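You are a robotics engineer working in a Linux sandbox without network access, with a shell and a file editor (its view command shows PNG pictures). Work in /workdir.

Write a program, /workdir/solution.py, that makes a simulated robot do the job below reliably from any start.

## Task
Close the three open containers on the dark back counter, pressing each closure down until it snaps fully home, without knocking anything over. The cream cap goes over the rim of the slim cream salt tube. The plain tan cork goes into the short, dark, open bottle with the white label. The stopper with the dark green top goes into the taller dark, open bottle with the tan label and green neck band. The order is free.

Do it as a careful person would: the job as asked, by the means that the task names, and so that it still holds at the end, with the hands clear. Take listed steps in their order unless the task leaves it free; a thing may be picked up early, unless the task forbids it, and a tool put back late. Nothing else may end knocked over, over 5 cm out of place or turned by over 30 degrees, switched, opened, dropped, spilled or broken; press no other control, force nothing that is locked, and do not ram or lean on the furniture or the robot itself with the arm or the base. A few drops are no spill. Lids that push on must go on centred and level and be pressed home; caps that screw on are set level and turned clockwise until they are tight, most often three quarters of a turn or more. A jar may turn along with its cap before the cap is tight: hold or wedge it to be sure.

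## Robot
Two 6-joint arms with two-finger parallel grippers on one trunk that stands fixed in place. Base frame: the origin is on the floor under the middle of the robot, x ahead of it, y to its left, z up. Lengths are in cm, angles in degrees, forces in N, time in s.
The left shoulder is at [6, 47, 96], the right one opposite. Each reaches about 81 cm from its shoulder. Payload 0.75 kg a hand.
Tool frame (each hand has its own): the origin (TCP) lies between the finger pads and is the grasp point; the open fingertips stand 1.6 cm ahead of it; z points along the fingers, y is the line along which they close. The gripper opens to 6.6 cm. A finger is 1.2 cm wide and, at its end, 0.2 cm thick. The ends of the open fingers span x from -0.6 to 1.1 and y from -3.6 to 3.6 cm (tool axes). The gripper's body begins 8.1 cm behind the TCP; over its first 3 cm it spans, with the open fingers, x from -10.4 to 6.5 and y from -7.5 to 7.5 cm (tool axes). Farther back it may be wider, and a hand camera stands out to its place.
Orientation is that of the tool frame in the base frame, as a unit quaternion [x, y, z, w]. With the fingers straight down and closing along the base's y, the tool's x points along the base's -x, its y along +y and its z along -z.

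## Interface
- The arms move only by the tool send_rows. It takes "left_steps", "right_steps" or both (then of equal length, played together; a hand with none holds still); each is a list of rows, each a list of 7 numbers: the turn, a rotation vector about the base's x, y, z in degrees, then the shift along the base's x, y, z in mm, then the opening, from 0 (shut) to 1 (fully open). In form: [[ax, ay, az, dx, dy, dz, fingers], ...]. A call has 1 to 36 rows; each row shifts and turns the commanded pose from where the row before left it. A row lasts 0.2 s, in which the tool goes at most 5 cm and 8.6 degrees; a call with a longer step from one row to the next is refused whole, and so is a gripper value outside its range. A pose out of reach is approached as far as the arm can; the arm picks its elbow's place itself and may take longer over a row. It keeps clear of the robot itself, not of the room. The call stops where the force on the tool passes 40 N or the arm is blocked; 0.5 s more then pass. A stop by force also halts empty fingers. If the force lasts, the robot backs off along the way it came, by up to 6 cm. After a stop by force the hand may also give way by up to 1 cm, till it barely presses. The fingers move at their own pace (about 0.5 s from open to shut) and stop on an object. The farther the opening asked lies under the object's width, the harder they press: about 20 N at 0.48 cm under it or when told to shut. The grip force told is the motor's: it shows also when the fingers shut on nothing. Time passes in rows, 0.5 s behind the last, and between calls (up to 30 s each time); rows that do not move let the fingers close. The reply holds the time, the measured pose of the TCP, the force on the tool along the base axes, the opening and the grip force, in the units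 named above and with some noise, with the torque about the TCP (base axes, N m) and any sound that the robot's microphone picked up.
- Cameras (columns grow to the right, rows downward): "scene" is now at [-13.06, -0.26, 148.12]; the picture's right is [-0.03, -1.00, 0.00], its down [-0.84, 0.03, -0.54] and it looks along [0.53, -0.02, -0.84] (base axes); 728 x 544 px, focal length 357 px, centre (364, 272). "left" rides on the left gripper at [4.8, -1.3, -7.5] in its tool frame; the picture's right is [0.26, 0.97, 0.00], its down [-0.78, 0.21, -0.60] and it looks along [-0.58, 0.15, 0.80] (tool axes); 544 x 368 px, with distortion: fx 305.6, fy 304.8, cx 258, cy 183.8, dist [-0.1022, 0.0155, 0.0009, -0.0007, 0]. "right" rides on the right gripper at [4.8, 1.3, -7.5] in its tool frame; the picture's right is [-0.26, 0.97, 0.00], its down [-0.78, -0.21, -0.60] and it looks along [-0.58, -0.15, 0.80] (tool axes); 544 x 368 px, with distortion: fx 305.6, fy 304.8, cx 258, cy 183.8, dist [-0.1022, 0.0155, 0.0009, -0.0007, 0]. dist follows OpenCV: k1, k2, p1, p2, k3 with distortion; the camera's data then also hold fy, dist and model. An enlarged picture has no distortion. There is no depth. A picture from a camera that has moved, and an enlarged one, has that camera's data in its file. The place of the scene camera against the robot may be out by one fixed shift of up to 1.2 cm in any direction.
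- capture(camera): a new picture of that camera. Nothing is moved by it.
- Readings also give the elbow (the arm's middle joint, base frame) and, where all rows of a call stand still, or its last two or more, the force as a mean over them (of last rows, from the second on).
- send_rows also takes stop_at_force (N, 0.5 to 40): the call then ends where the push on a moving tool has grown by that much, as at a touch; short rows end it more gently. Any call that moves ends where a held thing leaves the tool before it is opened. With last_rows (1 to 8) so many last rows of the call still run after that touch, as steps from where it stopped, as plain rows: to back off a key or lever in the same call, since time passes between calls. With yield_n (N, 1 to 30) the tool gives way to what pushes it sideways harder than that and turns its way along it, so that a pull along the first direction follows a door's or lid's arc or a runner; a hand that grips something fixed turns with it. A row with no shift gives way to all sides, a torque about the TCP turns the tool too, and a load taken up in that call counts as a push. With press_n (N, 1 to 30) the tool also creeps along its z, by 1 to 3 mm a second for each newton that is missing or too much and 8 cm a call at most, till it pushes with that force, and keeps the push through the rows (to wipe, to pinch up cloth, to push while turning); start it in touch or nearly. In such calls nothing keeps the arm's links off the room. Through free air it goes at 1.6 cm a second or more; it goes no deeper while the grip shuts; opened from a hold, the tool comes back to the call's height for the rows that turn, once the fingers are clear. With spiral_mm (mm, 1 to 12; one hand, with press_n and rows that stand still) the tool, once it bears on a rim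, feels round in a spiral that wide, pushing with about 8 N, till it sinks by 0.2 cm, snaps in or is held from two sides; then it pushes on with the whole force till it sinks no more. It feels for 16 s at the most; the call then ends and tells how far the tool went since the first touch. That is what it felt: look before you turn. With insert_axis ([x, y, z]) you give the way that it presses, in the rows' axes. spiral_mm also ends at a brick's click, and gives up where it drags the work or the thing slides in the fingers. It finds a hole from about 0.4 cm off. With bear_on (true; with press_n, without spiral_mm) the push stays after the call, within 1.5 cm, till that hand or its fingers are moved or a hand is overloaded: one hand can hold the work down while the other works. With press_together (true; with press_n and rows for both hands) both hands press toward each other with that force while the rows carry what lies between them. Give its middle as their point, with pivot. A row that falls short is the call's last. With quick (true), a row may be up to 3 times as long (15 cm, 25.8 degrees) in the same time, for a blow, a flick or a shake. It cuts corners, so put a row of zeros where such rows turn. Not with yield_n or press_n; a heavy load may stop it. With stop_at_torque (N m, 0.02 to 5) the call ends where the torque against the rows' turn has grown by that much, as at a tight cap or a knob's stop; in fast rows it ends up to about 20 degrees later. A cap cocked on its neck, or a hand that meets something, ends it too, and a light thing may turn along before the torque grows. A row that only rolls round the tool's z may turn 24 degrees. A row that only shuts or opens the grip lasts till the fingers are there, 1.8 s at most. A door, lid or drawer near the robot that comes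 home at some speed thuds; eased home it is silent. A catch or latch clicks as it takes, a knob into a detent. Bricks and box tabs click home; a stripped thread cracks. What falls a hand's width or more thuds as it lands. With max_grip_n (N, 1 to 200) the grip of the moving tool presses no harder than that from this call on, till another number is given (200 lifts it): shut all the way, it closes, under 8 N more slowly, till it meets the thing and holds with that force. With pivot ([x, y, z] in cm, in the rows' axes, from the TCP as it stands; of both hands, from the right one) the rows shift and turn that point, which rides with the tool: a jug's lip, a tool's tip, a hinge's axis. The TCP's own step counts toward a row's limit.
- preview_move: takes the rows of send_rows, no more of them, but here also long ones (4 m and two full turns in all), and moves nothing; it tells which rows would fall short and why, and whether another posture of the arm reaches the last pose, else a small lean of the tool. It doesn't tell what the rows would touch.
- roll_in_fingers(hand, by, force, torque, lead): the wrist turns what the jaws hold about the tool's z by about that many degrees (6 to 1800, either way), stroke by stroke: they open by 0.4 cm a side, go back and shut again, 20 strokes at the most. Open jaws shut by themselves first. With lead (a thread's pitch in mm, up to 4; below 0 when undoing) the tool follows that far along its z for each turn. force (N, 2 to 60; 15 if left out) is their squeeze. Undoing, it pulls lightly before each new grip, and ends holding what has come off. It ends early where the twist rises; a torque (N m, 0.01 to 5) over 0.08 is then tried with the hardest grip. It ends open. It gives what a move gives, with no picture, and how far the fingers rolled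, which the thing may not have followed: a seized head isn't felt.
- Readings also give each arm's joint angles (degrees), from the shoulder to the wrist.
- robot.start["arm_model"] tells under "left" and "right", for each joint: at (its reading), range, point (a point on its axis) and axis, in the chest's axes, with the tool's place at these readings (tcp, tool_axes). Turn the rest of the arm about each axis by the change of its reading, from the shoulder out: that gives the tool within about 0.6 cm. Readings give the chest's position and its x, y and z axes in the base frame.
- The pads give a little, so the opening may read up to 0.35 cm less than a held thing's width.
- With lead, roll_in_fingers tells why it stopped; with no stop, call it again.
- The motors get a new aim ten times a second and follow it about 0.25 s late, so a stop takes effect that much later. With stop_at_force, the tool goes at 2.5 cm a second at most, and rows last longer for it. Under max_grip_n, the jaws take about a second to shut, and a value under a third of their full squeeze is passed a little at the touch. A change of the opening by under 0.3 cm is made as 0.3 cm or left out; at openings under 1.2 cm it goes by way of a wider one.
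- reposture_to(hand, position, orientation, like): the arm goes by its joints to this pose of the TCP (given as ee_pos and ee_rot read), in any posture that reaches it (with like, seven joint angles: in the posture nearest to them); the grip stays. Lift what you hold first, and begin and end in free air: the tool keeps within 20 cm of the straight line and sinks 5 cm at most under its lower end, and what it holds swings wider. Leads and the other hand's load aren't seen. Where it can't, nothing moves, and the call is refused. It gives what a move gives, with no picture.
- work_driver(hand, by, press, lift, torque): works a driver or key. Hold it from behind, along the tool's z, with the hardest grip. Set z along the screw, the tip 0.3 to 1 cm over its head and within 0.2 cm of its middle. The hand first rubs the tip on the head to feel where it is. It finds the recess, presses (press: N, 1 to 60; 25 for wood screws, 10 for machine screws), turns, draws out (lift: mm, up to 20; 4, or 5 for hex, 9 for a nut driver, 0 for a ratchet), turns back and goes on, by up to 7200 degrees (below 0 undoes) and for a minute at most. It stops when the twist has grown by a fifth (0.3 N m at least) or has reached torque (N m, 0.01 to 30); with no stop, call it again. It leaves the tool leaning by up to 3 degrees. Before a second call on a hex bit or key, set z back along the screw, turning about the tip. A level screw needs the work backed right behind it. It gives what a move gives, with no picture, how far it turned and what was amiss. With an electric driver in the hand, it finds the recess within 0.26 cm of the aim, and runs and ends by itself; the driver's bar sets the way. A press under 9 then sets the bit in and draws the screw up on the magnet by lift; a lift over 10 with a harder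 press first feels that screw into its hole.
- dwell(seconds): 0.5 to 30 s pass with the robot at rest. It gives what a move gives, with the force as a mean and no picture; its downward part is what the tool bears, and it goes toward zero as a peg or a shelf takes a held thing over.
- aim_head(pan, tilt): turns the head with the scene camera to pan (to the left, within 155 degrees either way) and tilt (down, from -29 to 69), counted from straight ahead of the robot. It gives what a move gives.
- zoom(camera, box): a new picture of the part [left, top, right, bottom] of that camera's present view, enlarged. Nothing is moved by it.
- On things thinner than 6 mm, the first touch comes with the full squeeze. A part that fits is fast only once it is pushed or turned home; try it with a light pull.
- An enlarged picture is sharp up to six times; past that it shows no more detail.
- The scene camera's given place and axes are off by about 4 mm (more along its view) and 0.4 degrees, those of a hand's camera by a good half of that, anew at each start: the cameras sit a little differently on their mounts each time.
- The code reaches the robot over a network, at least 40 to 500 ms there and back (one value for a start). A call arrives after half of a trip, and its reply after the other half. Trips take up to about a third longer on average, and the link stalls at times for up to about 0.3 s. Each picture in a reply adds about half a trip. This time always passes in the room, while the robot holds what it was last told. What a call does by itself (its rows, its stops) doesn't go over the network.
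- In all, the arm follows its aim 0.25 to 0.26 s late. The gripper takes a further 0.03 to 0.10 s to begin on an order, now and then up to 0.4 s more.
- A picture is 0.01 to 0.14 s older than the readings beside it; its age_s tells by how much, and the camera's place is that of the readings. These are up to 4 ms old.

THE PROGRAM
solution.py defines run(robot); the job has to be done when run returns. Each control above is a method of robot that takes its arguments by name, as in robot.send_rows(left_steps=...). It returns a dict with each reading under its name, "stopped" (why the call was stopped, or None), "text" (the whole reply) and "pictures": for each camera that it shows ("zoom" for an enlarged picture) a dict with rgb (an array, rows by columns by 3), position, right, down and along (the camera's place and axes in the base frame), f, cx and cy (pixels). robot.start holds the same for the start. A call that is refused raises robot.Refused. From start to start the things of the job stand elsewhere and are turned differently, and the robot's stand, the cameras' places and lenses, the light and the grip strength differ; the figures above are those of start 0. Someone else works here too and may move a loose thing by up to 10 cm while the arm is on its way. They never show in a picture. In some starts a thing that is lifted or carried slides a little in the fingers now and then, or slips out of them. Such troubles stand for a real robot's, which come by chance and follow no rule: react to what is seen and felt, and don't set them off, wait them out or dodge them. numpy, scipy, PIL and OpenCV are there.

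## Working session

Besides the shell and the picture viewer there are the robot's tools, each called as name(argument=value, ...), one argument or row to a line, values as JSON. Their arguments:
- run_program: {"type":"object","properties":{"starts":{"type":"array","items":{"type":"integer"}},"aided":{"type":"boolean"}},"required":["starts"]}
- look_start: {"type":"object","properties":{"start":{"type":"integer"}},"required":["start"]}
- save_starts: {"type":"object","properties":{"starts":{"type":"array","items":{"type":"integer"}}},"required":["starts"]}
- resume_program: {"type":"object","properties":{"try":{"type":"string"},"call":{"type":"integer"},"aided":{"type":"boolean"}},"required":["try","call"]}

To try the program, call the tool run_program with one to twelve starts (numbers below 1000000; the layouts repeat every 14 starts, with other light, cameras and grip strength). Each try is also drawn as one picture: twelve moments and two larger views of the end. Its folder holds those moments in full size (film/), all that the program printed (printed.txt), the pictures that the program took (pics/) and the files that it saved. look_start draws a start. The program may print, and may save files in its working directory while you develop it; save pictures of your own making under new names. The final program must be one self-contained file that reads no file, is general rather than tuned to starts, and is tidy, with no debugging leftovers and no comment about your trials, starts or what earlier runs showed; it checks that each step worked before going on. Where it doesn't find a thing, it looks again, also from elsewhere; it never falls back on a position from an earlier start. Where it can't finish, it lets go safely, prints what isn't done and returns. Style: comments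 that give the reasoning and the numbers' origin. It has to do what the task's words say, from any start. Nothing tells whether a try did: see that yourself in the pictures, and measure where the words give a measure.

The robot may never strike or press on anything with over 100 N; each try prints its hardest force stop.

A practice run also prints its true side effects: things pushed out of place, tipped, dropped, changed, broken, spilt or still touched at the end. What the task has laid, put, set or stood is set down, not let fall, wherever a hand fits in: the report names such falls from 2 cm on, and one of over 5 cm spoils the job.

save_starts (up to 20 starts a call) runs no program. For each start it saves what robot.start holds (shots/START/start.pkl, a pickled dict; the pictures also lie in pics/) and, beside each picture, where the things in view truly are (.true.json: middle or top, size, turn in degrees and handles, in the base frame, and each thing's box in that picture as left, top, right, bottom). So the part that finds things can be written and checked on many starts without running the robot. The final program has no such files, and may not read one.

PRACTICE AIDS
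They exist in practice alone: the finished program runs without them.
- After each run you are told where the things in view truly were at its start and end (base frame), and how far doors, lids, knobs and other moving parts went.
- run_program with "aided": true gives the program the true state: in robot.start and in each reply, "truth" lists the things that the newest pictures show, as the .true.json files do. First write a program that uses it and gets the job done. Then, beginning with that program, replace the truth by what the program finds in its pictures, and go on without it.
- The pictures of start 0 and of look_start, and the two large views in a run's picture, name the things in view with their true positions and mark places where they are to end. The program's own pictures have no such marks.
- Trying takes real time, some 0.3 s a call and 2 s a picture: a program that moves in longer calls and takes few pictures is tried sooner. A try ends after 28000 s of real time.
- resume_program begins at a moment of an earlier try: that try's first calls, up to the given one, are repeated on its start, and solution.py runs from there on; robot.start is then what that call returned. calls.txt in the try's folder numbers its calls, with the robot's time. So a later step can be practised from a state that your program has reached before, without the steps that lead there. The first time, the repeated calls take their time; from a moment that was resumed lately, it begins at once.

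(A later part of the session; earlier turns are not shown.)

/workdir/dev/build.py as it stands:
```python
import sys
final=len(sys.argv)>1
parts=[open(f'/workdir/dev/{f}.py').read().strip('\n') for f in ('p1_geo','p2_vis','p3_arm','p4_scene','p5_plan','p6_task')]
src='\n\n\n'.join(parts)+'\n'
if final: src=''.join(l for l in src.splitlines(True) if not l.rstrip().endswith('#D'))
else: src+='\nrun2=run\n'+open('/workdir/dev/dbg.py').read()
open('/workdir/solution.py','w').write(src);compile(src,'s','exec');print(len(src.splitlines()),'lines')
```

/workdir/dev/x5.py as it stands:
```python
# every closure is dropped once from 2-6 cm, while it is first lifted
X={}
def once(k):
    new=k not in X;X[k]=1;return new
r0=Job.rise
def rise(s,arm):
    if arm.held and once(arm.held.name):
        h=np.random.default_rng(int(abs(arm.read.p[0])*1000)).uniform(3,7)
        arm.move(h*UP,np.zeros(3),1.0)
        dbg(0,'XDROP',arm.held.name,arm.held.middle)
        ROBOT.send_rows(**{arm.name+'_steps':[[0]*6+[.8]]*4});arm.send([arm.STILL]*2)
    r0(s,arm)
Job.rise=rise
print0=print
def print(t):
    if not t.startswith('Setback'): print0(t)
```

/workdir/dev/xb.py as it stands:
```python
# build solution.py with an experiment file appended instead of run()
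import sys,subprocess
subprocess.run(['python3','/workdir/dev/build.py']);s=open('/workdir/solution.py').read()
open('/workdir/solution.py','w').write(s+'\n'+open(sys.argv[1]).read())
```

run_program(
  starts=[42,43,44,46,47,49],
  aided=true,
)

```text
start 42: the program crashed; ended at 8 s after 8 calls; force stops 0; side effects: none; picture: runs/025_start42/film.png
truly, at the start (base frame, cm): salt tube middle [47.9, 2.4, 78.4], turned 42.0 degrees; gin bottle middle [46.2, 23.2, 82.1], turned 103.0 degrees; gin bottle middle [45.9, -21.1, 84.5], turned -171.0 degrees; gin bottle stopper middle [41.0, 6.0, 75.5], turned -90.0 degrees; syrup bottle cap middle [56.0, -24.0, 94.6], turned -98.0 degrees; salt tube cap middle [43.0, -2.0, 75.0], turned -90.0 degrees; gin bottle stopper middle [42.0, -10.0, 75.5], turned -90.0 degrees; tall ribbed glass middle [57.0, 17.6, 80.2], turned -46.0 degrees; ribbed glass middle [57.0, 26.0, 78.4], turned -57.0 degrees; syrup bottle middle [56.0, -24.0, 84.6], turned -98.0 degrees
truly, at the end (base frame, cm): salt tube middle [47.9, 2.4, 78.4], turned 42.0 degrees; gin bottle middle [46.2, 23.2, 82.1], turned 103.0 degrees; gin bottle middle [45.9, -21.1, 84.5], turned -171.0 degrees; syrup bottle cap middle [56.0, -24.0, 94.6], turned -98.0 degrees; gin bottle stopper middle [42.0, -10.0, 75.5], turned -90.0 degrees; gin bottle stopper middle [41.0, 6.0, 75.5], turned -90.0 degrees; tall ribbed glass middle [57.0, 17.6, 80.2], turned -46.0 degrees; wine cooler door middle [55.8, -50.1, 97.5], turned to 0.0 degrees (shut 0.0, open 88.0); ribbed glass middle [57.0, 26.0, 78.4], turned -57.0 degrees; syrup bottle middle [56.0, -24.0, 84.6], turned -98.0 degrees; ribbed glass middle [57.0, 34.0, 78.4], turned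 -68.0 degrees; vermouth bottle cap middle [63.5, -40.6, 106.2], turned -97.0 degrees; salt tube cap middle [43.0, -2.0, 75.0], turned -90.0 degrees; tall ribbed glass middle [57.0, 42.5, 80.2], turned -79.0 degrees
truly, parts that move: wine cooler door turns from 0 (shut) to 88 (open) degrees: 0 at the start, 0 to 0 on the way, 0 at the end
Traceback (most recent call last):
  File "solution.py", line 1819, in run
    try: run2(robot)
         ~~~~^^^^^^^
  File "solution.py", line 1770, in run
    job.work()
    ~~~~~~~~^^
  File "solution.py", line 1756, in work
    if not self.attempt(self.begin):
           ~~~~~~~~~~~~^^^^^^^^^^^^
  File "solution.py", line 1449, in attempt
    step(*arguments)
    ~~~~^^^^^^^^^^^^
  File "solution.py", line 1477, in begin
    scene.find(name, views[:1], standing)
    ~~~~~~~~~~^^^^^^^^^^^^^^^^^^^^^^^^^^^
  File "solution.py", line 1058, in find
    return any(self.inspect(view.rig, guess, ways(name))
  File "solution.py", line 1058, in <genexpr>
    return any(self.inspect(view.rig, guess, ways(name))
               ~~~~~~~~~~~~^^^^^^^^^^^^^^^^^^^^^^^^^^^^^
  File "solution.py", line 1049, in inspect
    dbg(1, 'inspect', guess.name, camera.name, '%.2f' % max(scores), np.array(scores) if len(poses) > 1 else '', best.middle, '%.0f' % best.lean, true(guess.name)); len(poses) > 1 and shot('insp', view, [self.sight(view, best)])  #D
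    ~~~^^^^^^^^^^^^^^^^^^^^^^^^^^^^^^^^^^^^^^^^^^^^^^^^^^^^^^^^^^^^^^^^^^^^^^^^^^^^^^^^^^^^^^^^^^^^^^^^^^^^^^^^^^^^^^^^^^^^^^^^^^^^^^^^^^^^^^^^^^^^^^^^^^^^^^^^^^^^
  File "solution.py", line 1780, in dbg
    print(' '*level+'[%d]'%(ROBOT.n if ROBOT else 0),*a,file=LOG,flush=True)
    ~~~~~^^^^^^^^^^^^^^^^^^^^^^^^^^^^^^^^^^^^^^^^^^^^^^^^^^^^^^^^^^^^^^^^^^^
TypeError: print() got an unexpected keyword argument 'file'

start 43: the program crashed; ended at 8 s after 8 calls; force stops 0; side effects: none; picture: runs/025_start43/film.png
truly, at the start (base frame, cm): salt tube middle [42.1, -0.4, 78.4], turned -6.0 degrees; gin bottle middle [41.2, 19.0, 82.1], turned 10.0 degrees; gin bottle middle [40.3, -17.5, 84.5], turned 103.0 degrees; syrup bottle cap middle [51.0, -19.0, 94.6], turned -98.0 degrees; gin bottle stopper middle [37.0, -5.0, 75.5], turned -90.0 degrees; syrup bottle middle [51.0, -19.0, 84.6], turned -98.0 degrees; gin bottle stopper middle [36.0, 11.0, 75.5], turned -90.0 degrees; salt tube cap middle [38.0, 3.0, 75.0], turned -90.0 degrees; tall ribbed glass middle [52.0, 22.6, 80.2], turned -46.0 degrees; wine cooler door middle [50.8, -45.1, 97.5], turned to 0.0 degrees (shut 0.0, open 88.0); vermouth bottle middle [58.5, -35.6, 92.7], turned -97.0 degrees; ribbed glass middle [52.0, 31.0, 78.4], turned -57.0 degrees; ribbed glass middle [60.5, 13.1, 78.4], turned 9.0 degrees; ribbed glass middle [60.5, 21.4, 78.4], turned -2.0 degrees; ribbed glass middle [52.0, 39.0, 78.4], turned -68.0 degrees; tall ribbed glass middle [60.5, 29.8, 80.2], turned -13.0 degrees
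truly, at the end (base frame, cm): salt tube middle [42.1, -0.4, 78.4], turned -6.0 degrees; gin bottle middle [41.2, 19.0, 82.1], turned 10.0 degrees; gin bottle middle [40.3, -17.5, 84.5], turned 103.0 degrees; syrup bottle cap middle [51.0, -19.0, 94.6], turned -98.0 degrees; wine cooler door middle [50.8, -45.1, 97.5], turned to 0.0 degrees (shut 0.0, open 88.0); gin bottle stopper middle [36.0, 11.0, 75.5], turned -90.0 degrees; vermouth bottle cap middle [58.5, -35.6, 106.2], turned -97.0 degrees; tall ribbed glass middle [52.0, 22.6, 80.2], turned -46.0 degrees; syrup bottle middle [51.0, -19.0, 84.6], turned -98.0 degrees; gin bottle stopper middle [37.0, -5.0, 75.5], turned -90.0 degrees; ribbed glass middle [52.0, 31.0, 78.4], turned -57.0 degrees; salt tube cap middle [38.0, 3.0, 75.0], turned -90.0 degrees; vermouth bottle middle [58.5, -35.6, 92.7], turned -97.0 degrees; ribbed glass middle [52.0, 39.0, 78.4], turned -68.0 degrees; tall ribbed glass middle [52.0, 47.5, 80.2], turned -79.0 degrees
truly, parts that move: wine cooler door turns from 0 (shut) to 88 (open) degrees: 0 at the start, 0 to 0 on the way, 0 at the end
Traceback (most recent call last):
  File "solution.py", line 1819, in run
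    try: run2(robot)
         ~~~~^^^^^^^
  File "solution.py", line 1770, in run
    job.work()
    ~~~~~~~~^^
  File "solution.py", line 1756, in work
    if not self.attempt(self.begin):
           ~~~~~~~~~~~~^^^^^^^^^^^^
  File "solution.py", line 1449, in attempt
    step(*arguments)
    ~~~~^^^^^^^^^^^^
  File "solution.py", line 1477, in begin
    scene.find(name, views[:1], standing)
    ~~~~~~~~~~^^^^^^^^^^^^^^^^^^^^^^^^^^^
  File "solution.py", line 1058, in find
    return any(self.inspect(view.rig, guess, ways(name))
  File "solution.py", line 1058, in <genexpr>
    return any(self.inspect(view.rig, guess, ways(name))
               ~~~~~~~~~~~~^^^^^^^^^^^^^^^^^^^^^^^^^^^^^
  File "solution.py", line 1049, in inspect
    dbg(1, 'inspect', guess.name, camera.name, '%.2f' % max(scores), np.array(scores) if len(poses) > 1 else '', best.middle, '%.0f' % best.lean, true(guess.name)); len(poses) > 1 and shot('insp', view, [self.sight(view, best)])  #D
    ~~~^^^^^^^^^^^^^^^^^^^^^^^^^^^^^^^^^^^^^^^^^^^^^^^^^^^^^^^^^^^^^^^^^^^^^^^^^^^^^^^^^^^^^^^^^^^^^^^^^^^^^^^^^^^^^^^^^^^^^^^^^^^^^^^^^^^^^^^^^^^^^^^^^^^^^^^^^^^^
  File "solution.py", line 1780, in dbg
    print(' '*level+'[%d]'%(ROBOT.n if ROBOT else 0),*a,file=LOG,flush=True)
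    ~~~~~^^^^^^^^^^^^^^^^^^^^^^^^^^^^^^^^^^^^^^^^^^^^^^^^^^^^^^^^^^^^^^^^^^^
TypeError: print() got an unexpected keyword argument 'file'

start 44: the program crashed; ended at 10 s after 8 calls; force stops 0; side effects: none; picture: runs/025_start44/film.png
truly, at the start (base frame, cm): 
truly, at the end (base frame, cm): salt tube middle [38.8, 9.7, 78.4], turned -39.0 degrees; gin bottle middle [33.4, 28.0, 82.1], turned 57.0 degrees; gin bottle middle [41.6, -2.8, 84.5], turned 65.0 degrees; syrup bottle cap middle [46.0, -14.0, 94.6], turned -98.0 degrees; wine cooler door middle [45.8, -40.1, 97.5], turned to 0.0 degrees (shut 0.0, open 88.0); vermouth bottle cap middle [53.5, -30.6, 106.2], turned -97.0 degrees; gin bottle stopper middle [31.0, 16.0, 75.5], turned -90.0 degrees; tall ribbed glass middle [47.0, 27.6, 80.2], turned -46.0 degrees; vermouth bottle middle [53.5, -30.6, 92.7], turned -97.0 degrees; syrup bottle middle [46.0, -14.0, 84.6], turned -98.0 degrees; salt tube cap middle [33.0, 8.0, 75.0], turned -90.0 degrees; white aperitif bottle cap middle [54.0, -45.8, 106.7], turned -106.0 degrees; ribbed glass middle [47.0, 36.0, 78.4], turned -57.0 degrees; ball scoop middle [58.4, -36.4, 122.3], turned -145.0 degrees; ribbed glass middle [47.0, 44.0, 78.4], turned -68.0 degrees; gin bottle stopper middle [32.0, 0.0, 75.5], turned -90.0 degrees
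truly, parts that move: wine cooler door turns from 0 (shut) to 88 (open) degrees: 0 at the start, 0 to 0 on the way, 0 at the end
Traceback (most recent call last):
  File "solution.py", line 1819, in run
    try: run2(robot)
         ~~~~^^^^^^^
  File "solution.py", line 1770, in run
    job.work()
    ~~~~~~~~^^
  File "solution.py", line 1756, in work
    if not self.attempt(self.begin):
           ~~~~~~~~~~~~^^^^^^^^^^^^
  File "solution.py", line 1449, in attempt
    step(*arguments)
    ~~~~^^^^^^^^^^^^
  File "solution.py", line 1477, in begin
    scene.find(name, views[:1], standing)
    ~~~~~~~~~~^^^^^^^^^^^^^^^^^^^^^^^^^^^
  File "solution.py", line 1058, in find
    return any(self.inspect(view.rig, guess, ways(name))
  File "solution.py", line 1058, in <genexpr>
    return any(self.inspect(view.rig, guess, ways(name))
               ~~~~~~~~~~~~^^^^^^^^^^^^^^^^^^^^^^^^^^^^^
  File "solution.py", line 1049, in inspect
    dbg(1, 'inspect', guess.name, camera.name, '%.2f' % max(scores), np.array(scores) if len(poses) > 1 else '', best.middle, '%.0f' % best.lean, true(guess.name)); len(poses) > 1 and shot('insp', view, [self.sight(view, best)])  #D
    ~~~^^^^^^^^^^^^^^^^^^^^^^^^^^^^^^^^^^^^^^^^^^^^^^^^^^^^^^^^^^^^^^^^^^^^^^^^^^^^^^^^^^^^^^^^^^^^^^^^^^^^^^^^^^^^^^^^^^^^^^^^^^^^^^^^^^^^^^^^^^^^^^^^^^^^^^^^^^^^
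  File "solution.py", line 1780, in dbg
    print(' '*level+'[%d]'%(ROBOT.n if ROBOT else 0),*a,file=LOG,flush=True)
    ~~~~~^^^^^^^^^^^^^^^^^^^^^^^^^^^^^^^^^^^^^^^^^^^^^^^^^^^^^^^^^^^^^^^^^^^
TypeError: print() got an unexpected keyword argument 'file'

start 46: the program crashed; ended at 9 s after 8 calls; force stops 0; side effects: none; picture: runs/025_start46/film.png
truly, at the start (base frame, cm): salt tube middle [43.1, 1.5, 78.4], turned 103.0 degrees; gin bottle middle [33.5, 20.4, 82.1], turned 139.0 degrees; gin bottle middle [43.1, -8.6, 84.5], turned -175.0 degrees; syrup bottle cap middle [51.0, -19.0, 94.6], turned -98.0 degrees; gin bottle stopper middle [36.0, 11.0, 75.5], turned -90.0 degrees; gin bottle stopper middle [37.0, -5.0, 75.5], turned -90.0 degrees; tall ribbed glass middle [52.0, 22.6, 80.2], turned -46.0 degrees; syrup bottle middle [51.0, -19.0, 84.6], turned -98.0 degrees; salt tube cap middle [38.0, 3.0, 75.0], turned -90.0 degrees; ribbed glass middle [52.0, 31.0, 78.4], turned -57.0 degrees; ribbed glass middle [60.5, 13.1, 78.4], turned 9.0 degrees; wine cooler door middle [50.8, -45.1, 97.5], turned to 0.0 degrees (shut 0.0, open 88.0); ribbed glass middle [60.5, 21.4, 78.4], turned -2.0 degrees; vermouth bottle middle [58.5, -35.6, 92.7], turned -97.0 degrees; tall ribbed glass middle [60.5, 29.8, 80.2], turned -13.0 degrees; ribbed glass middle [52.0, 39.0, 78.4], turned -68.0 degrees
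truly, at the end (base frame, cm): salt tube middle [43.1, 1.5, 78.4], turned 103.0 degrees; gin bottle middle [33.5, 20.4, 82.1], turned 139.0 degrees; gin bottle middle [43.1, -8.6, 84.5], turned -175.0 degrees; syrup bottle cap middle [51.0, -19.0, 94.6], turned -98.0 degrees; wine cooler door middle [50.8, -45.1, 97.5], turned to 0.0 degrees (shut 0.0, open 88.0); gin bottle stopper middle [36.0, 11.0, 75.5], turned -90.0 degrees; vermouth bottle cap middle [58.5, -35.6, 106.2], turned -97.0 degrees; tall ribbed glass middle [52.0, 22.6, 80.2], turned -46.0 degrees; syrup bottle middle [51.0, -19.0, 84.6], turned -98.0 degrees; gin bottle stopper middle [37.0, -5.0, 75.5], turned -90.0 degrees; ribbed glass middle [52.0, 31.0, 78.4], turned -57.0 degrees; salt tube cap middle [38.0, 3.0, 75.0], turned -90.0 degrees; ribbed glass middle [52.0, 39.0, 78.4], turned -68.0 degrees; vermouth bottle middle [58.5, -35.6, 92.7], turned -97.0 degrees; tall ribbed glass middle [52.0, 47.5, 80.2], turned -79.0 degrees; white aperitif bottle cap middle [59.0, -50.8, 106.7], turned -106.0 degrees
truly, parts that move: wine cooler door turns from 0 (shut) to 88 (open) degrees: 0 at the start, 0 to 0 on the way, 0 at the end
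Traceback (most recent call last):
  File "solution.py", line 1819, in run
    try: run2(robot)
         ~~~~^^^^^^^
  File "solution.py", line 1770, in run
    job.work()
    ~~~~~~~~^^
  File "solution.py", line 1756, in work
    if not self.attempt(self.begin):
           ~~~~~~~~~~~~^^^^^^^^^^^^
  File "solution.py", line 1449, in attempt
    step(*arguments)
    ~~~~^^^^^^^^^^^^
  File "solution.py", line 1477, in begin
    scene.find(name, views[:1], standing)
    ~~~~~~~~~~^^^^^^^^^^^^^^^^^^^^^^^^^^^
  File "solution.py", line 1058, in find
    return any(self.inspect(view.rig, guess, ways(name))
  File "solution.py", line 1058, in <genexpr>
    return any(self.inspect(view.rig, guess, ways(name))
               ~~~~~~~~~~~~^^^^^^^^^^^^^^^^^^^^^^^^^^^^^
  File "solution.py", line 1049, in inspect
    dbg(1, 'inspect', guess.name, camera.name, '%.2f' % max(scores), np.array(scores) if len(poses) > 1 else '', best.middle, '%.0f' % best.lean, true(guess.name)); len(poses) > 1 and shot('insp', view, [self.sight(view, best)])  #D
    ~~~^^^^^^^^^^^^^^^^^^^^^^^^^^^^^^^^^^^^^^^^^^^^^^^^^^^^^^^^^^^^^^^^^^^^^^^^^^^^^^^^^^^^^^^^^^^^^^^^^^^^^^^^^^^^^^^^^^^^^^^^^^^^^^^^^^^^^^^^^^^^^^^^^^^^^^^^^^^^
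  File "solution.py", line 1780, in dbg
    print(' '*level+'[%d]'%(ROBOT.n if ROBOT else 0),*a,file=LOG,flush=True)
    ~~~~~^^^^^^^^^^^^^^^^^^^^^^^^^^^^^^^^^^^^^^^^^^^^^^^^^^^^^^^^^^^^^^^^^^^
TypeError: print() got an unexpected keyword argument 'file'

start 47: the program crashed; ended at 9 s after 8 calls; force stops 0; side effects: none; picture: runs/025_start47/film.png
truly, at the start (base frame, cm): salt tube middle [42.9, 3.4, 78.4], turned 144.0 degrees; gin bottle middle [36.1, 27.7, 82.1], turned 44.0 degrees; gin bottle middle [40.7, -13.6, 84.5], turned 154.0 degrees; syrup bottle cap middle [51.0, -14.0, 94.6], turned -98.0 degrees; gin bottle stopper middle [37.0, 0.0, 75.5], turned -90.0 degrees; salt tube cap middle [38.0, 8.0, 75.0], turned -90.0 degrees; syrup bottle middle [51.0, -14.0, 84.6], turned -98.0 degrees; gin bottle stopper middle [36.0, 16.0, 75.5], turned -90.0 degrees; tall ribbed glass middle [52.0, 27.6, 80.2], turned -46.0 degrees; vermouth bottle cap middle [58.5, -30.6, 106.2], turned -97.0 degrees; ribbed glass middle [52.0, 36.0, 78.4], turned -57.0 degrees; ribbed glass middle [60.5, 18.1, 78.4], turned 9.0 degrees; wine cooler door middle [50.8, -40.1, 97.5], turned to 0.0 degrees (shut 0.0, open 88.0); ribbed glass middle [60.5, 26.4, 78.4], turned -2.0 degrees; vermouth bottle middle [58.5, -30.6, 92.7], turned -97.0 degrees; tall ribbed glass middle [60.5, 34.8, 80.2], turned -13.0 degrees
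truly, at the end (base frame, cm): salt tube middle [42.9, 3.4, 78.4], turned 144.0 degrees; gin bottle middle [36.1, 27.7, 82.1], turned 44.0 degrees; gin bottle middle [40.7, -13.6, 84.5], turned 154.0 degrees; syrup bottle cap middle [51.0, -14.0, 94.6], turned -98.0 degrees; wine cooler door middle [50.8, -40.1, 97.5], turned to 0.0 degrees (shut 0.0, open 88.0); gin bottle stopper middle [36.0, 16.0, 75.5], turned -90.0 degrees; vermouth bottle cap middle [58.5, -30.6, 106.2], turned -97.0 degrees; tall ribbed glass middle [52.0, 27.6, 80.2], turned -46.0 degrees; salt tube cap middle [38.0, 8.0, 75.0], turned -90.0 degrees; syrup bottle middle [51.0, -14.0, 84.6], turned -98.0 degrees; ribbed glass middle [52.0, 36.0, 78.4], turned -57.0 degrees; vermouth bottle middle [58.5, -30.6, 92.7], turned -97.0 degrees; white aperitif bottle cap middle [59.0, -45.8, 106.7], turned -106.0 degrees; gin bottle stopper middle [37.0, 0.0, 75.5], turned -90.0 degrees; ribbed glass middle [52.0, 44.0, 78.4], turned -68.0 degrees; ball scoop middle [63.4, -36.4, 122.3], turned -145.0 degrees
truly, parts that move: wine cooler door turns from 0 (shut) to 88 (open) degrees: 0 at the start, 0 to 0 on the way, 0 at the end
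Traceback (most recent call last):
  File "solution.py", line 1819, in run
    try: run2(robot)
         ~~~~^^^^^^^
  File "solution.py", line 1770, in run
    job.work()
    ~~~~~~~~^^
  File "solution.py", line 1756, in work
    if not self.attempt(self.begin):
           ~~~~~~~~~~~~^^^^^^^^^^^^
  File "solution.py", line 1449, in attempt
    step(*arguments)
    ~~~~^^^^^^^^^^^^
  File "solution.py", line 1477, in begin
    scene.find(name, views[:1], standing)
    ~~~~~~~~~~^^^^^^^^^^^^^^^^^^^^^^^^^^^
  File "solution.py", line 1058, in find
    return any(self.inspect(view.rig, guess, ways(name))
  File "solution.py", line 1058, in <genexpr>
    return any(self.inspect(view.rig, guess, ways(name))
               ~~~~~~~~~~~~^^^^^^^^^^^^^^^^^^^^^^^^^^^^^
  File "solution.py", line 1049, in inspect
    dbg(1, 'inspect', guess.name, camera.name, '%.2f' % max(scores), np.array(scores) if len(poses) > 1 else '', best.middle, '%.0f' % best.lean, true(guess.name)); len(poses) > 1 and shot('insp', view, [self.sight(view, best)])  #D
    ~~~^^^^^^^^^^^^^^^^^^^^^^^^^^^^^^^^^^^^^^^^^^^^^^^^^^^^^^^^^^^^^^^^^^^^^^^^^^^^^^^^^^^^^^^^^^^^^^^^^^^^^^^^^^^^^^^^^^^^^^^^^^^^^^^^^^^^^^^^^^^^^^^^^^^^^^^^^^^^
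  File "solution.py", line 1780, in dbg
    print(' '*level+'[%d]'%(ROBOT.n if ROBOT else 0),*a,file=LOG,flush=True)
    ~~~~~^^^^^^^^^^^^^^^^^^^^^^^^^^^^^^^^^^^^^^^^^^^^^^^^^^^^^^^^^^^^^^^^^^^
TypeError: print() got an unexpected keyword argument 'file'

start 49: the program crashed; ended at 8 s after 8 calls; force stops 0; side effects: none; picture: runs/025_start49/film.png
truly, at the start (base frame, cm): salt tube middle [32.2, -1.2, 78.4], turned 178.0 degrees; gin bottle middle [32.5, 15.2, 82.1], turned -33.0 degrees; gin bottle middle [37.1, -23.8, 84.5], turned 47.0 degrees; syrup bottle cap middle [51.0, -24.0, 94.6], turned -98.0 degrees; gin bottle stopper middle [37.0, -10.0, 75.5], turned -90.0 degrees; gin bottle stopper middle [36.0, 6.0, 75.5], turned -90.0 degrees; syrup bottle middle [51.0, -24.0, 84.6], turned -98.0 degrees; salt tube cap middle [38.0, -2.0, 75.0], turned -90.0 degrees; tall ribbed glass middle [52.0, 17.6, 80.2], turned -46.0 degrees; ribbed glass middle [52.0, 26.0, 78.4], turned -57.0 degrees; wine cooler door middle [50.8, -50.1, 97.5], turned to 0.0 degrees (shut 0.0, open 88.0); vermouth bottle middle [58.5, -40.6, 92.7], turned -97.0 degrees; ribbed glass middle [60.5, 8.1, 78.4], turned 9.0 degrees; ribbed glass middle [60.5, 16.4, 78.4], turned -2.0 degrees; snack dish middle [65.0, -8.6, 79.6], turned -90.0 degrees; snack dish middle [65.0, -8.6, 78.8], turned -90.0 degrees
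truly, at the end (base frame, cm): salt tube middle [32.2, -1.2, 78.4], turned 178.0 degrees; gin bottle middle [32.5, 15.2, 82.1], turned -33.0 degrees; gin bottle middle [37.1, -23.8, 84.5], turned 47.0 degrees; syrup bottle cap middle [51.0, -24.0, 94.6], turned -98.0 degrees; gin bottle stopper middle [37.0, -10.0, 75.5], turned -90.0 degrees; syrup bottle middle [51.0, -24.0, 84.6], turned -98.0 degrees; wine cooler door middle [50.8, -50.1, 97.5], turned to 0.0 degrees (shut 0.0, open 88.0); gin bottle stopper middle [36.0, 6.0, 75.5], turned -90.0 degrees; tall ribbed glass middle [52.0, 17.6, 80.2], turned -46.0 degrees; vermouth bottle cap middle [58.5, -40.6, 106.2], turned -97.0 degrees; ribbed glass middle [52.0, 26.0, 78.4], turned -57.0 degrees; ribbed glass middle [52.0, 34.0, 78.4], turned -68.0 degrees; salt tube cap middle [38.0, -2.0, 75.0], turned -90.0 degrees; tall ribbed glass middle [52.0, 42.5, 80.2], turned -79.0 degrees; vermouth bottle middle [58.5, -40.6, 92.7], turned -97.0 degrees; tall ribbed glass middle [60.5, 24.8, 80.2], turned -13.0 degrees
truly, parts that move: wine cooler door turns from 0 (shut) to 88 (open) degrees: 0 at the start, 0 to 0 on the way, 0 at the end
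Traceback (most recent call last):
  File "solution.py", line 1819, in run
    try: run2(robot)
         ~~~~^^^^^^^
  File "solution.py", line 1770, in run
    job.work()
    ~~~~~~~~^^
  File "solution.py", line 1756, in work
    if not self.attempt(self.begin):
           ~~~~~~~~~~~~^^^^^^^^^^^^
  File "solution.py", line 1449, in attempt
    step(*arguments)
    ~~~~^^^^^^^^^^^^
  File "solution.py", line 1477, in begin
    scene.find(name, views[:1], standing)
    ~~~~~~~~~~^^^^^^^^^^^^^^^^^^^^^^^^^^^
  File "solution.py", line 1058, in find
    return any(self.inspect(view.rig, guess, ways(name))
  File "solution.py", line 1058, in <genexpr>
    return any(self.inspect(view.rig, guess, ways(name))
               ~~~~~~~~~~~~^^^^^^^^^^^^^^^^^^^^^^^^^^^^^
  File "solution.py", line 1049, in inspect
    dbg(1, 'inspect', guess.name, camera.name, '%.2f' % max(scores), np.array(scores) if len(poses) > 1 else '', best.middle, '%.0f' % best.lean, true(guess.name)); len(poses) > 1 and shot('insp', view, [self.sight(view, best)])  #D
    ~~~^^^^^^^^^^^^^^^^^^^^^^^^^^^^^^^^^^^^^^^^^^^^^^^^^^^^^^^^^^^^^^^^^^^^^^^^^^^^^^^^^^^^^^^^^^^^^^^^^^^^^^^^^^^^^^^^^^^^^^^^^^^^^^^^^^^^^^^^^^^^^^^^^^^^^^^^^^^^
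  File "solution.py", line 1780, in dbg
    print(' '*level+'[%d]'%(ROBOT.n if ROBOT else 0),*a,file=LOG,flush=True)
    ~~~~~^^^^^^^^^^^^^^^^^^^^^^^^^^^^^^^^^^^^^^^^^^^^^^^^^^^^^^^^^^^^^^^^^^^
TypeError: print() got an unexpected keyword argument 'file'
```

```bash
cd /workdir/dev; sed -i '/^print0=print/,$d' x5.py; python3 xb.py x5.py; rm -rf ../runs/025_*; df -h /workdir | tail -1
```

```text
1832 lines
/dev/vda        252G   17G   65G  21% /
```

run_program(
  starts=[42,43,44,46,49],
  aided=true,
)

```text
start 42: the program ran to its end; ended at 2029 s after 1811 calls; force stops 0; side effects: none; picture: runs/026_start42/film.png
truly, at the start (base frame, cm): salt tube middle [47.9, 2.4, 78.4], turned 42.0 degrees; gin bottle middle [46.2, 23.2, 82.1], turned 103.0 degrees; gin bottle middle [45.9, -21.1, 84.5], turned -171.0 degrees; gin bottle stopper middle [41.0, 6.0, 75.5], turned -90.0 degrees; syrup bottle cap middle [56.0, -24.0, 94.6], turned -98.0 degrees; salt tube cap middle [43.0, -2.0, 75.0], turned -90.0 degrees; gin bottle stopper middle [42.0, -10.0, 75.5], turned -90.0 degrees; tall ribbed glass middle [57.0, 17.6, 80.2], turned -46.0 degrees; ribbed glass middle [57.0, 26.0, 78.4], turned -57.0 degrees; syrup bottle middle [56.0, -24.0, 84.6], turned -98.0 degrees
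truly, at the end (base frame, cm): salt tube middle [47.3, 2.0, 78.4], turned 42.0 degrees; gin bottle middle [46.2, 23.2, 82.1], turned 103.0 degrees; gin bottle middle [45.9, -21.1, 84.5], turned -171.0 degrees; gin bottle stopper middle [45.9, -21.1, 95.0], turned -104.0 degrees; gin bottle stopper middle [46.2, 23.2, 90.1], turned -150.0 degrees; syrup bottle cap middle [56.0, -24.0, 94.6], turned -98.0 degrees; salt tube cap middle [42.1, -10.1, 75.5], turned -65.0 degrees; syrup bottle middle [56.0, -24.0, 84.6], turned -98.0 degrees; tall ribbed glass middle [57.0, 17.6, 80.2], turned -46.0 degrees; ribbed glass middle [57.0, 26.0, 78.4], turned -57.0 degrees; wine cooler door middle [55.8, -50.1, 97.5], turned to 0.0 degrees (shut 0.0, open 88.0); ribbed glass middle [57.0, 34.0, 78.4], turned -68.0 degrees; tall ribbed glass middle [57.0, 42.5, 80.2], turned -79.0 degrees; vermouth bottle cap middle [63.5, -40.6, 106.2], turned -97.0 degrees
truly, parts that move: wine cooler door turns from 0 (shut) to 88 (open) degrees: 0 at the start, 0 to 0 on the way, 0 at the end; middle drawer slides from 0 (shut) to 360 (open) mm: 0 at the start, 0 to 0 on the way, 0 at the end; right drawer slides from 0 (shut) to 360 (open) mm: 0 at the start, 0 to 0 on the way, 0 at the end
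Setback: the cork slipped out of the fingers
Setback: the stopper slipped out of the fingers
Setback: the cap slipped out of the fingers
Setback: the cap would not go on
Setback: the left hand has no clear way
Setback: the left hand has no clear way
Setback: the left hand has no clear way
Setback: the left hand has no clear way
Setback: the cap would not go on
Setback: the cap would not go on
Setback: the cap would not go on
Setback: the cap would not go on
Setback: the right hand has no room to work on the cap
Not done: the cap is not snapped home on its container.

start 43: the program ran to its end; ended at 3163 s after 2834 calls; force stops 0; side effects: none; picture: runs/026_start43/film.png
truly, at the start (base frame, cm): salt tube middle [42.1, -0.4, 78.4], turned -6.0 degrees; gin bottle middle [41.2, 19.0, 82.1], turned 10.0 degrees; gin bottle middle [40.3, -17.5, 84.5], turned 103.0 degrees; syrup bottle cap middle [51.0, -19.0, 94.6], turned -98.0 degrees; gin bottle stopper middle [37.0, -5.0, 75.5], turned -90.0 degrees; syrup bottle middle [51.0, -19.0, 84.6], turned -98.0 degrees; gin bottle stopper middle [36.0, 11.0, 75.5], turned -90.0 degrees; salt tube cap middle [38.0, 3.0, 75.0], turned -90.0 degrees; tall ribbed glass middle [52.0, 22.6, 80.2], turned -46.0 degrees; wine cooler door middle [50.8, -45.1, 97.5], turned to 0.0 degrees (shut 0.0, open 88.0); vermouth bottle middle [58.5, -35.6, 92.7], turned -97.0 degrees; ribbed glass middle [52.0, 31.0, 78.4], turned -57.0 degrees; ribbed glass middle [60.5, 13.1, 78.4], turned 9.0 degrees; ribbed glass middle [60.5, 21.4, 78.4], turned -2.0 degrees; ribbed glass middle [52.0, 39.0, 78.4], turned -68.0 degrees; tall ribbed glass middle [60.5, 29.8, 80.2], turned -13.0 degrees
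truly, at the end (base frame, cm): 
truly, parts that move: wine cooler door turns from 0 (shut) to 88 (open) degrees: 0 at the start, 0 to 0 on the way, 0 at the end; middle drawer slides from 0 (shut) to 360 (open) mm: 0 at the start, 0 to 0 on the way, 0 at the end; right drawer slides from 0 (shut) to 360 (open) mm: 0 at the start, 0 to 0 on the way, 0 at the end
Setback: the cork slipped out of the fingers
Setback: the stopper slipped out of the fingers
Setback: the cap slipped out of the fingers
Setback: the left hand has no clear way
Setback: the left hand has no clear way
Setback: the cap is not clearly seen over its container
Setback: the cap would not go on
Setback: the cap is not clearly seen over its container
Setback: the cap would not go on
Setback: the left hand has no room to work on the cap
Setback: the stopper is not under the hand
Setback: the stopper is not under the hand
Setback: the cap would not go on
Setback: the cap would not go on
Setback: the cap would not go on
Setback: the cap would not go on
Setback: the stopper is not under the hand
Setback: the cap would not go on
Setback: the cap would not go on
Setback: the cap would not go on
Setback: the cap would not go on
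Not done: the stopper is not snapped home on its container.
Not done: the cap is not snapped home on its container.

start 44: the program ran to its end; ended at 645 s after 603 calls; force stops 0; side effects: none; picture: runs/026_start44/film.png
truly, at the start (base frame, cm): 
truly, at the end (base frame, cm): salt tube middle [38.6, 9.9, 78.4], turned -38.0 degrees; gin bottle middle [33.4, 28.0, 82.1], turned 57.0 degrees; gin bottle middle [41.6, -2.8, 84.5], turned 65.0 degrees; syrup bottle cap middle [46.0, -14.0, 94.6], turned -98.0 degrees; wine cooler door middle [45.8, -40.1, 97.5], turned to 0.0 degrees (shut 0.0, open 88.0); vermouth bottle cap middle [53.5, -30.6, 106.2], turned -97.0 degrees; gin bottle stopper middle [41.6, -2.8, 95.0], turned -14.0 degrees; tall ribbed glass middle [47.0, 27.6, 80.2], turned -46.0 degrees; gin bottle stopper middle [29.7, 19.3, 75.2], turned -156.0 degrees; salt tube cap middle [38.6, 9.9, 82.1], turned 125.0 degrees; ribbed glass middle [47.0, 36.0, 78.4], turned -57.0 degrees; vermouth bottle middle [53.5, -30.6, 92.7], turned -97.0 degrees; syrup bottle middle [46.0, -14.0, 84.6], turned -98.0 degrees; ribbed glass middle [47.0, 44.0, 78.4], turned -68.0 degrees; tall ribbed glass middle [55.5, 34.8, 80.2], turned -13.0 degrees; ball scoop middle [58.4, -36.4, 122.3], turned -145.0 degrees
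truly, parts that move: wine cooler door turns from 0 (shut) to 88 (open) degrees: 0 at the start, 0 to 0 on the way, 0 at the end; middle drawer slides from 0 (shut) to 360 (open) mm: 0 at the start, 0 to 0 on the way, 0 at the end
Setback: the cork slipped out of the fingers
Setback: the stopper slipped out of the fingers
Setback: neither hand can get at the cork
Setback: neither hand can get at the cork
Setback: neither hand can get at the cork
Setback: neither hand can get at the cork
Setback: neither hand can get at the cork
Setback: neither hand can get at the cork
Setback: neither hand can get at the cork
Not done: the cork is not snapped home on its container.

start 46: the program ran to its end; ended at 754 s after 626 calls; force stops 0; side effects: none; picture: runs/026_start46/film.png
truly, at the start (base frame, cm): salt tube middle [43.1, 1.5, 78.4], turned 103.0 degrees; gin bottle middle [33.5, 20.4, 82.1], turned 139.0 degrees; gin bottle middle [43.1, -8.6, 84.5], turned -175.0 degrees; syrup bottle cap middle [51.0, -19.0, 94.6], turned -98.0 degrees; gin bottle stopper middle [36.0, 11.0, 75.5], turned -90.0 degrees; gin bottle stopper middle [37.0, -5.0, 75.5], turned -90.0 degrees; tall ribbed glass middle [52.0, 22.6, 80.2], turned -46.0 degrees; syrup bottle middle [51.0, -19.0, 84.6], turned -98.0 degrees; salt tube cap middle [38.0, 3.0, 75.0], turned -90.0 degrees; ribbed glass middle [52.0, 31.0, 78.4], turned -57.0 degrees; ribbed glass middle [60.5, 13.1, 78.4], turned 9.0 degrees; wine cooler door middle [50.8, -45.1, 97.5], turned to 0.0 degrees (shut 0.0, open 88.0); ribbed glass middle [60.5, 21.4, 78.4], turned -2.0 degrees; vermouth bottle middle [58.5, -35.6, 92.7], turned -97.0 degrees; tall ribbed glass middle [60.5,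 29.8, 80.2], turned -13.0 degrees; ribbed glass middle [52.0, 39.0, 78.4], turned -68.0 degrees
truly, at the end (base frame, cm): salt tube middle [42.8, 1.6, 78.4], turned 103.0 degrees; gin bottle middle [33.5, 20.4, 82.1], turned 139.0 degrees; gin bottle middle [43.1, -8.6, 84.5], turned -175.0 degrees; gin bottle stopper middle [33.5, 20.4, 90.1], turned 150.0 degrees; gin bottle stopper middle [43.1, -8.6, 95.0], turned 33.0 degrees; syrup bottle cap middle [51.0, -19.0, 94.6], turned -98.0 degrees; wine cooler door middle [50.8, -45.1, 97.5], turned to 0.0 degrees (shut 0.0, open 88.0); tall ribbed glass middle [52.0, 22.6, 80.2], turned -46.0 degrees; vermouth bottle cap middle [58.5, -35.6, 106.2], turned -97.0 degrees; salt tube cap middle [42.8, 1.6, 82.1], turned 173.0 degrees; ribbed glass middle [52.0, 31.0, 78.4], turned -57.0 degrees; syrup bottle middle [51.0, -19.0, 84.6], turned -98.0 degrees; ribbed glass middle [52.0, 39.0, 78.4], turned -68.0 degrees; vermouth bottle middle [58.5, -35.6, 92.7], turned -97.0 degrees; tall ribbed glass middle [52.0, 47.5, 80.2], turned -79.0 degrees; tall ribbed glass middle [60.5, 29.8, 80.2], turned -13.0 degrees
truly, parts that move: wine cooler door turns from 0 (shut) to 88 (open) degrees: 0 at the start, 0 to 0 on the way, 0 at the end; middle drawer slides from 0 (shut) to 360 (open) mm: 0 at the start, 0 to 0 on the way, 0 at the end
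Setback: the cork slipped out of the fingers
Setback: the stopper slipped out of the fingers
Setback: the cap slipped out of the fingers
Setback: the right hand has no clear way
Setback: the left hand has no clear way
Setback: neither hand can get at the stopper
All three closures have snapped home.

start 49: the program ran to its end; ended at 495 s after 500 calls; force stops 0; side effects: none; picture: runs/026_start49/film.png
truly, at the start (base frame, cm): salt tube middle [32.2, -1.2, 78.4], turned 178.0 degrees; gin bottle middle [32.5, 15.2, 82.1], turned -33.0 degrees; gin bottle middle [37.1, -23.8, 84.5], turned 47.0 degrees; syrup bottle cap middle [51.0, -24.0, 94.6], turned -98.0 degrees; gin bottle stopper middle [37.0, -10.0, 75.5], turned -90.0 degrees; gin bottle stopper middle [36.0, 6.0, 75.5], turned -90.0 degrees; syrup bottle middle [51.0, -24.0, 84.6], turned -98.0 degrees; salt tube cap middle [38.0, -2.0, 75.0], turned -90.0 degrees; tall ribbed glass middle [52.0, 17.6, 80.2], turned -46.0 degrees; ribbed glass middle [52.0, 26.0, 78.4], turned -57.0 degrees; wine cooler door middle [50.8, -50.1, 97.5], turned to 0.0 degrees (shut 0.0, open 88.0); vermouth bottle middle [58.5, -40.6, 92.7], turned -97.0 degrees; ribbed glass middle [60.5, 8.1, 78.4], turned 9.0 degrees; ribbed glass middle [60.5, 16.4, 78.4], turned -2.0 degrees; snack dish middle [65.0, -8.6, 79.6], turned -90.0 degrees; snack dish middle [65.0, -8.6, 78.8], turned -90.0 degrees
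truly, at the end (base frame, cm): salt tube middle [31.8, -1.4, 78.4], turned 177.0 degrees; gin bottle middle [32.5, 15.2, 82.1], turned -33.0 degrees; gin bottle middle [37.2, -24.0, 84.5], turned 50.0 degrees; gin bottle stopper middle [37.2, -24.0, 95.0], turned 88.0 degrees; syrup bottle cap middle [51.0, -24.0, 94.6], turned -98.0 degrees; salt tube cap middle [31.8, -1.4, 82.1], turned -86.0 degrees; wine cooler door middle [50.8, -50.1, 97.5], turned to 0.0 degrees (shut 0.0, open 88.0); gin bottle stopper middle [34.8, 9.4, 75.2], turned -160.0 degrees; vermouth bottle cap middle [58.5, -40.6, 106.2], turned -97.0 degrees; syrup bottle middle [51.0, -24.0, 84.6], turned -98.0 degrees; tall ribbed glass middle [52.0, 17.6, 80.2], turned -46.0 degrees; ribbed glass middle [52.0, 26.0, 78.4], turned -57.0 degrees; ribbed glass middle [52.0, 34.0, 78.4], turned -68.0 degrees; tall ribbed glass middle [52.0, 42.5, 80.2], turned -79.0 degrees; vermouth bottle middle [58.5, -40.6, 92.7], turned -97.0 degrees; tall ribbed glass middle [60.5, 24.8, 80.2], turned -13.0 degrees
truly, parts that move: wine cooler door turns from 0 (shut) to 88 (open) degrees: 0 at the start, 0 to 0 on the way, 0 at the end; middle drawer slides from 0 (shut) to 360 (open) mm: 0 at the start, 0 to 0 on the way, 0 at the end; right drawer slides from 0 (shut) to 360 (open) mm: 0 at the start, 0 to 0 on the way, 0 at the end
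Setback: the cork slipped out of the fingers
Setback: the stopper slipped out of the fingers
Setback: the cap slipped out of the fingers
Setback: neither hand can get at the cork
Setback: the right hand has no clear way
Setback: neither hand can get at the cork
Setback: the right hand has no clear way
Setback: the right hand has no clear way
Setback: neither hand can get at the cork
Setback: neither hand can get at the cork
Setback: neither hand can get at the cork
Setback: neither hand can get at the cork
Setback: neither hand can get at the cork
Not done: the cork is not snapped home on its container.
```

```bash
cd /workdir/dev; python3 build.py; python3 rep.py 026 | sed -e 's/<\[[0-9]*\] XDROP[^>]*> <[^>]*>/DROP/' -e 's/ would not go on/ no/' -e 's/route[0-9.]*\[[0-9]*\] //g' | grep -v "DROP *$" | cut -c1-330
```

```text
1832 lines
026_start42 calls 1811 Not done: the cap is not snapped home on its conta 
  [153]  cork l 3.63 -24/10 ->-87/11 IN SNAP F20 dr0.09 d1.57 
  [246]  stopper r 12.34 54/15 
  [256]  stopper r 12.33 54/15 ->60/72 IN SNAP F12 dr0.12 d1.50 
  [348] RECO cap l 20.12 -72/34 
  [361] RECO cap l 19.61 -72/34 ->rest-24/44 
  [433]  cap l 10.69 -25/34 
  [449]  cap l 10.31 -25/34 ->-60/56 slid0.4[492] r r r b0.1 r <[608] the cap no> ->0/56 <[609] the left hand has no clear way> ->-60/56 <[609] the left hand has no clear way> ->0/56 <[609] the left hand has no clear way> ->rest-24/44 <[609] the left hand has no clear way> ->rest24/44 
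  [662] RECO cap l 19.87 -72/34 
  [678] RECO cap l 0.41 12/10 ->rest12/10 
  [746] RECO cap l 20.01 -72/34 
  [762] RECO cap l 19.75 -72/34 ->rest24/44 
  [835]  cap r 11.47 21/34 
  [851]  cap r 8.99 23/34 ->85/47 r r r r r <[1059] the cap no> ->84/46 r r r r r <[1235] the cap would not go on> ->84/46 r r r r r <[1413] the cap would not go on> ->36/46 b0.1 r r r r r <[1657] the cap would not go on> ->rest24/44 
  [1691] RECO cap r 19.29 72/34 
  [1710] RECO cap r 19.05 72/34 ->rest24/44 
  [1785]  cap r 10.76 25/44 
  [1798]  cap r 108.63 -155/44 <[1798] the right hand has no room to work on the cap>
026_start43 calls 2834 Not done: the cap is not snapped home on its conta 
  [159]  cork l 4.36 96/20 ->95/21 IN SNAP F24 dr0.14 d1.69 
  [250] RECO stopper r 19.91 -72/34 
  [260] RECO stopper r 19.82 -72/34 ->rest48/44 
  [332] RECO cap l 21.21 -12/44 
  [345] RECO cap l 20.97 -12/44 ->rest-24/34 <[371] the left hand has no clear way> ->rest-24/34 <[372] the left hand has no clear way> ->rest-36/34 
  [429] RECO stopper l 15.20 45/24 
  [442] RECO stopper l 14.96 45/24 ->rest72/26 
  [499]  cap l 13.73 -38/24 
  [512]  cap l 13.62 -37/24 ->-36/66 <[558] the cap is not clearly seen over its container> ->0/64 b0.2 r b0.2 r b0.2 r b0.2 r b0.2 r <[736] the cap no> ->-36/67 <[749] the cap is not clearly seen over its container> ->-36/65 b0.3 r <[785] the cap would not go on> ->rest-36/18 
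  [832] RECO stopper l 13.13 71/24 
  [845] RECO stopper l 12.85 72/24 ->rest72/25 
  [905]  cap l 14.45 -37/44 
  [918]  cap l 107.43 143/34 <[918] the left hand has no room to work on the cap> 
  [931]  stopper l 12.27 90/24 
  [944]  stopper l 12.15 90/24 <[949] the stopper is not under the hand> 
  [963] RECO cap l 13.98 -37/15 
  [976] RECO cap l 8.89 -37/44 slid0.6[1011] slid1.1[1011] ->rest-72/27 
  [1060]  stopper l 13.75 90/24 
  [1073]  stopper l 13.65 90/24 <[1078] the stopper is not under the hand> 
  [1092]  cap l 5.28 -60/20 ->-96/21 r r r b0.1 r b0.1 r <[1337] the cap no> ->-37/20 b0.1 r b0.1 r b0.2 r b0.1 r b0.2 r <[1562] the cap would not go on> ->-131/18 r r r r r <[1706] the cap would not go on> ->24/18 r r r b0.1 r r <[1860] the cap would not go on> ->rest-48/21 
  [1899]  stopper l 17.32 90/15 
  [1912]  stopper l 17.22 90/15 <[1917] the stopper is not under the hand> 
  [1931] RECO cap l 24.08 -12/44 ?stopper[1943] 
  [1948] RECO cap l 3.95 -36/30 ->rest-24/30 
  [2013] RECO stopper l 16.61 71/24 
  [2026] RECO stopper l 16.44 72/24 ->rest12/30 
  [2087]  cap r 4.48 12/20 ->99/21 r r r b0.1 r r <[2347] the cap no> ->122/21 r r r r r <[2525] the cap would not go on> ->133/21 r r r r r <[2676] the cap would not go on> ->95/23 r r r r r <[2795] the cap would not go on> ->rest24/23
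026_start44 calls 603 Not done: the cork is not snapped home on its cont 
  [107]  cap l 8.78 60/20 <[139] XDROP cap [32.05 8.73 75.93]> slid1.0[143] ->-81/23 r IN SNAP F18 dr0.24 d1.69 <[237] neither hand can get at the cork> 
  [246] RECO stopper r 22.11 48/34 
  [259] RECO stopper r 21.94 48/34 ->rest48/34 <[332] neither hand can get at the cork> 
  [341]  stopper l 12.65 53/24 
  [354]  stopper l 12.49 53/24 ->0/91 r r r r IN SNAP F20 dr0.14 d1.52 <[558] neither hand can get at the cork> <[567] neither hand can get at the cork> <[576] neither hand can get at the cork> <[585] neither hand can get at the cork> <[594] neither hand can get at the cork>
026_start46 calls 626 All three closures have snapped home. 
  [163]  cork l 5.77 60/20 ->-61/21 r r IN SNAP F19 dr0.15 d1.60 
  [283] RECO stopper r 23.31 72/44 <[283] the right hand has no clear way> 
  [292]  cap l 6.79 12/20 ->-88/20 r r IN SNAP F15 dr0.25 d1.67 
  [429] RECO stopper l 22.70 -72/44 <[429] the left hand has no clear way> 
  [438] RECO stopper l 23.71 -72/24 
  [454] RECO stopper l 23.20 -72/24 ->rest12/44 <[526] neither hand can get at the stopper> 
  [535]  stopper l 10.23 -167/34 
  [551]  stopper l 9.90 -171/34 ->-72/35 IN SNAP F5 dr0.12 d1.59
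026_start49 calls 500 Not done: the cork is not snapped home on its cont 
  [111]  cap r 5.77 132/20 DROP <[159] neither hand can get at the cork> 
  [168] RECO stopper r 24.01 -60/44 
  [181] RECO stopper r 23.90 -60/44 ->rest156/34 <[204] the right hand has no clear way> ->rest24/34 
  [268]  cap r 5.61 132/20 ->134/21 IN SNAP F18 dr0.21 d1.83 <[348] neither hand can get at the cork> 
  [357]  stopper r 12.09 -156/15 
  [376]  stopper r 11.16 -156/15 ->72/75 <[398] the right hand has no clear way> ->72/75 <[399] the right hand has no clear way> ->-48/75 IN SNAP F15 dr0.09 d1.59 <[455] neither hand can get at the cork> <[464] neither hand can get at the cork> <[473] neither hand can get at the cork> <[482] neither hand can get at the cork> <[4
```

```bash
cd /workdir/dev; grep -n "inspect cap\|held.*cap" ../runs/026_start43/dbg.txt | sed -e 's/^[0-9]*: //' -e 's/  */ /g' -e 's/0\.\([0-9]\)/.\1/g' | awk -F'[][]' '$2>300 && $2<1140' | cut -c1-190 | grep -v "scene [.0-9]* \[[ 0-9.-]*\] [0-9]* cap" | head -24
```

```text
[345] inspect cap left .66 [.66 .64 .66 .39 .28 .39 .3 .4 .39 .59 .36 .55 .44 .21 .3 ] [38.33 1.59 74.97] 180 cap[38.3, 2.2, 75.0]t180
[371] held .94 [-.43 0. .62] [.7 .02 .71] [-.43 -.01 .61] [.71 .02 .71] 178.2 cap[38.1, 2.2, 79.1]t178
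[429] inspect cap scene .94 [.94 .32 .26 .16 .51 .54 0. .29 .94 .31 .7 .63 .01 .26 .91] [38.89 3.23 75.47] 89 cap[38.8, 3.9, 75.5]t90
[512] inspect cap left .97 [.97 .66 .48 .27 .36 .29 .3 .8 .97 .41 .52 .29 .17 .47 .96] [38.88 3.26 75.5 ] 89 cap[38.8, 3.9, 75.5]t90
[537] held .98 [-.65 0. 1.49] [ .91 -.01 -.42] [-.63 .02 1.49] [ .91 -.01 -.41] 87.8 cap[38.3, 4.3, 79.2]t92
[556] held 1.00 [-.63 .02 1.49] [ .91 -.01 -.41] [-.63 .02 1.48] [ .91 0. -.41] 2.8 cap[35.2, 5.2, 9.4]t180
[565] held .95 [-.61 .01 1.51] [ .9 -.01 -.44] [-.62 .02 1.49] [ .91 -0. -.41] 3.2 cap[32.8, .0, 89.8]t179
[747] held 1.00 [-.62 .01 1.47] [ .92 0. -.4 ] [-.62 .01 1.47] [ .92 0. -.4 ] 2.8 cap[35.2, 5.2, 9.4]t179
[753] held 1.00 [-.61 .01 1.49] [ .91 -0. -.42] [-.62 .01 1.47] [ .92 0. -.4 ] 4.3 cap[35.2, 5.2, 89.4]t178
[832] inspect cap scene .95 [.95 .34 .28 .17 .49 .45 0. .33 .95 .31 .71 .57 .01 .26 .92] [38.77 2.82 75.47] 89 cap[38.7, 3.4, 75.5]t90
[918] inspect cap left .94 [.9 .51 .38 .27 .38 .3 .43 .56 .9 .4 .56 .23 .29 .37 .94] [38.89 2.75 75.43] 90 cap[38.7, 3.4, 75.5]t90
[976] inspect cap left .96 [.95 .67 .51 .2 .28 .3 .22 .62 .96 .34 .46 .26 .05 .31 .95] [38.8 2.85 75.46] 90 cap[38.7, 3.4, 75.5]t90
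[1011] held .40 [-.57 0. 1.86] [ .65 -.03 -.76] [-.69 -.07 2.45] [ .6 .02 -.8 ] 83.4 cap[38.6, 3.4, 79.9]t90
[1011] held .80 [-.57 0. 1.86] [ .65 -.03 -.76] [-.61 .11 2.99] [ .46 .02 -.89] 74.0 cap[38.6, 3.4, 79.9]t90
[1060] inspect cap scene .94 [.94 .94 .94 .53 .39 .29 .23 .54 .5 .84 .6 .48 .29 .41 .35] [39.2 3.64 74.97] 0 cap[39.2, 4.0, 75.3]t166
[1126] held .97 [.8 0. 2.29] [-.35 -.01 -.94] [.77 .02 2.28] [-.36 -0. -.93] 2.9 cap[38.2, 5.0, 78.6]t177
[1133] held .97 [.77 .02 2.28] [-.36 -0. -.93] [.77 .02 2.27] [-.36 -.01 -.93] .9 cap[41.7, 2.0, 9.0]t179
```

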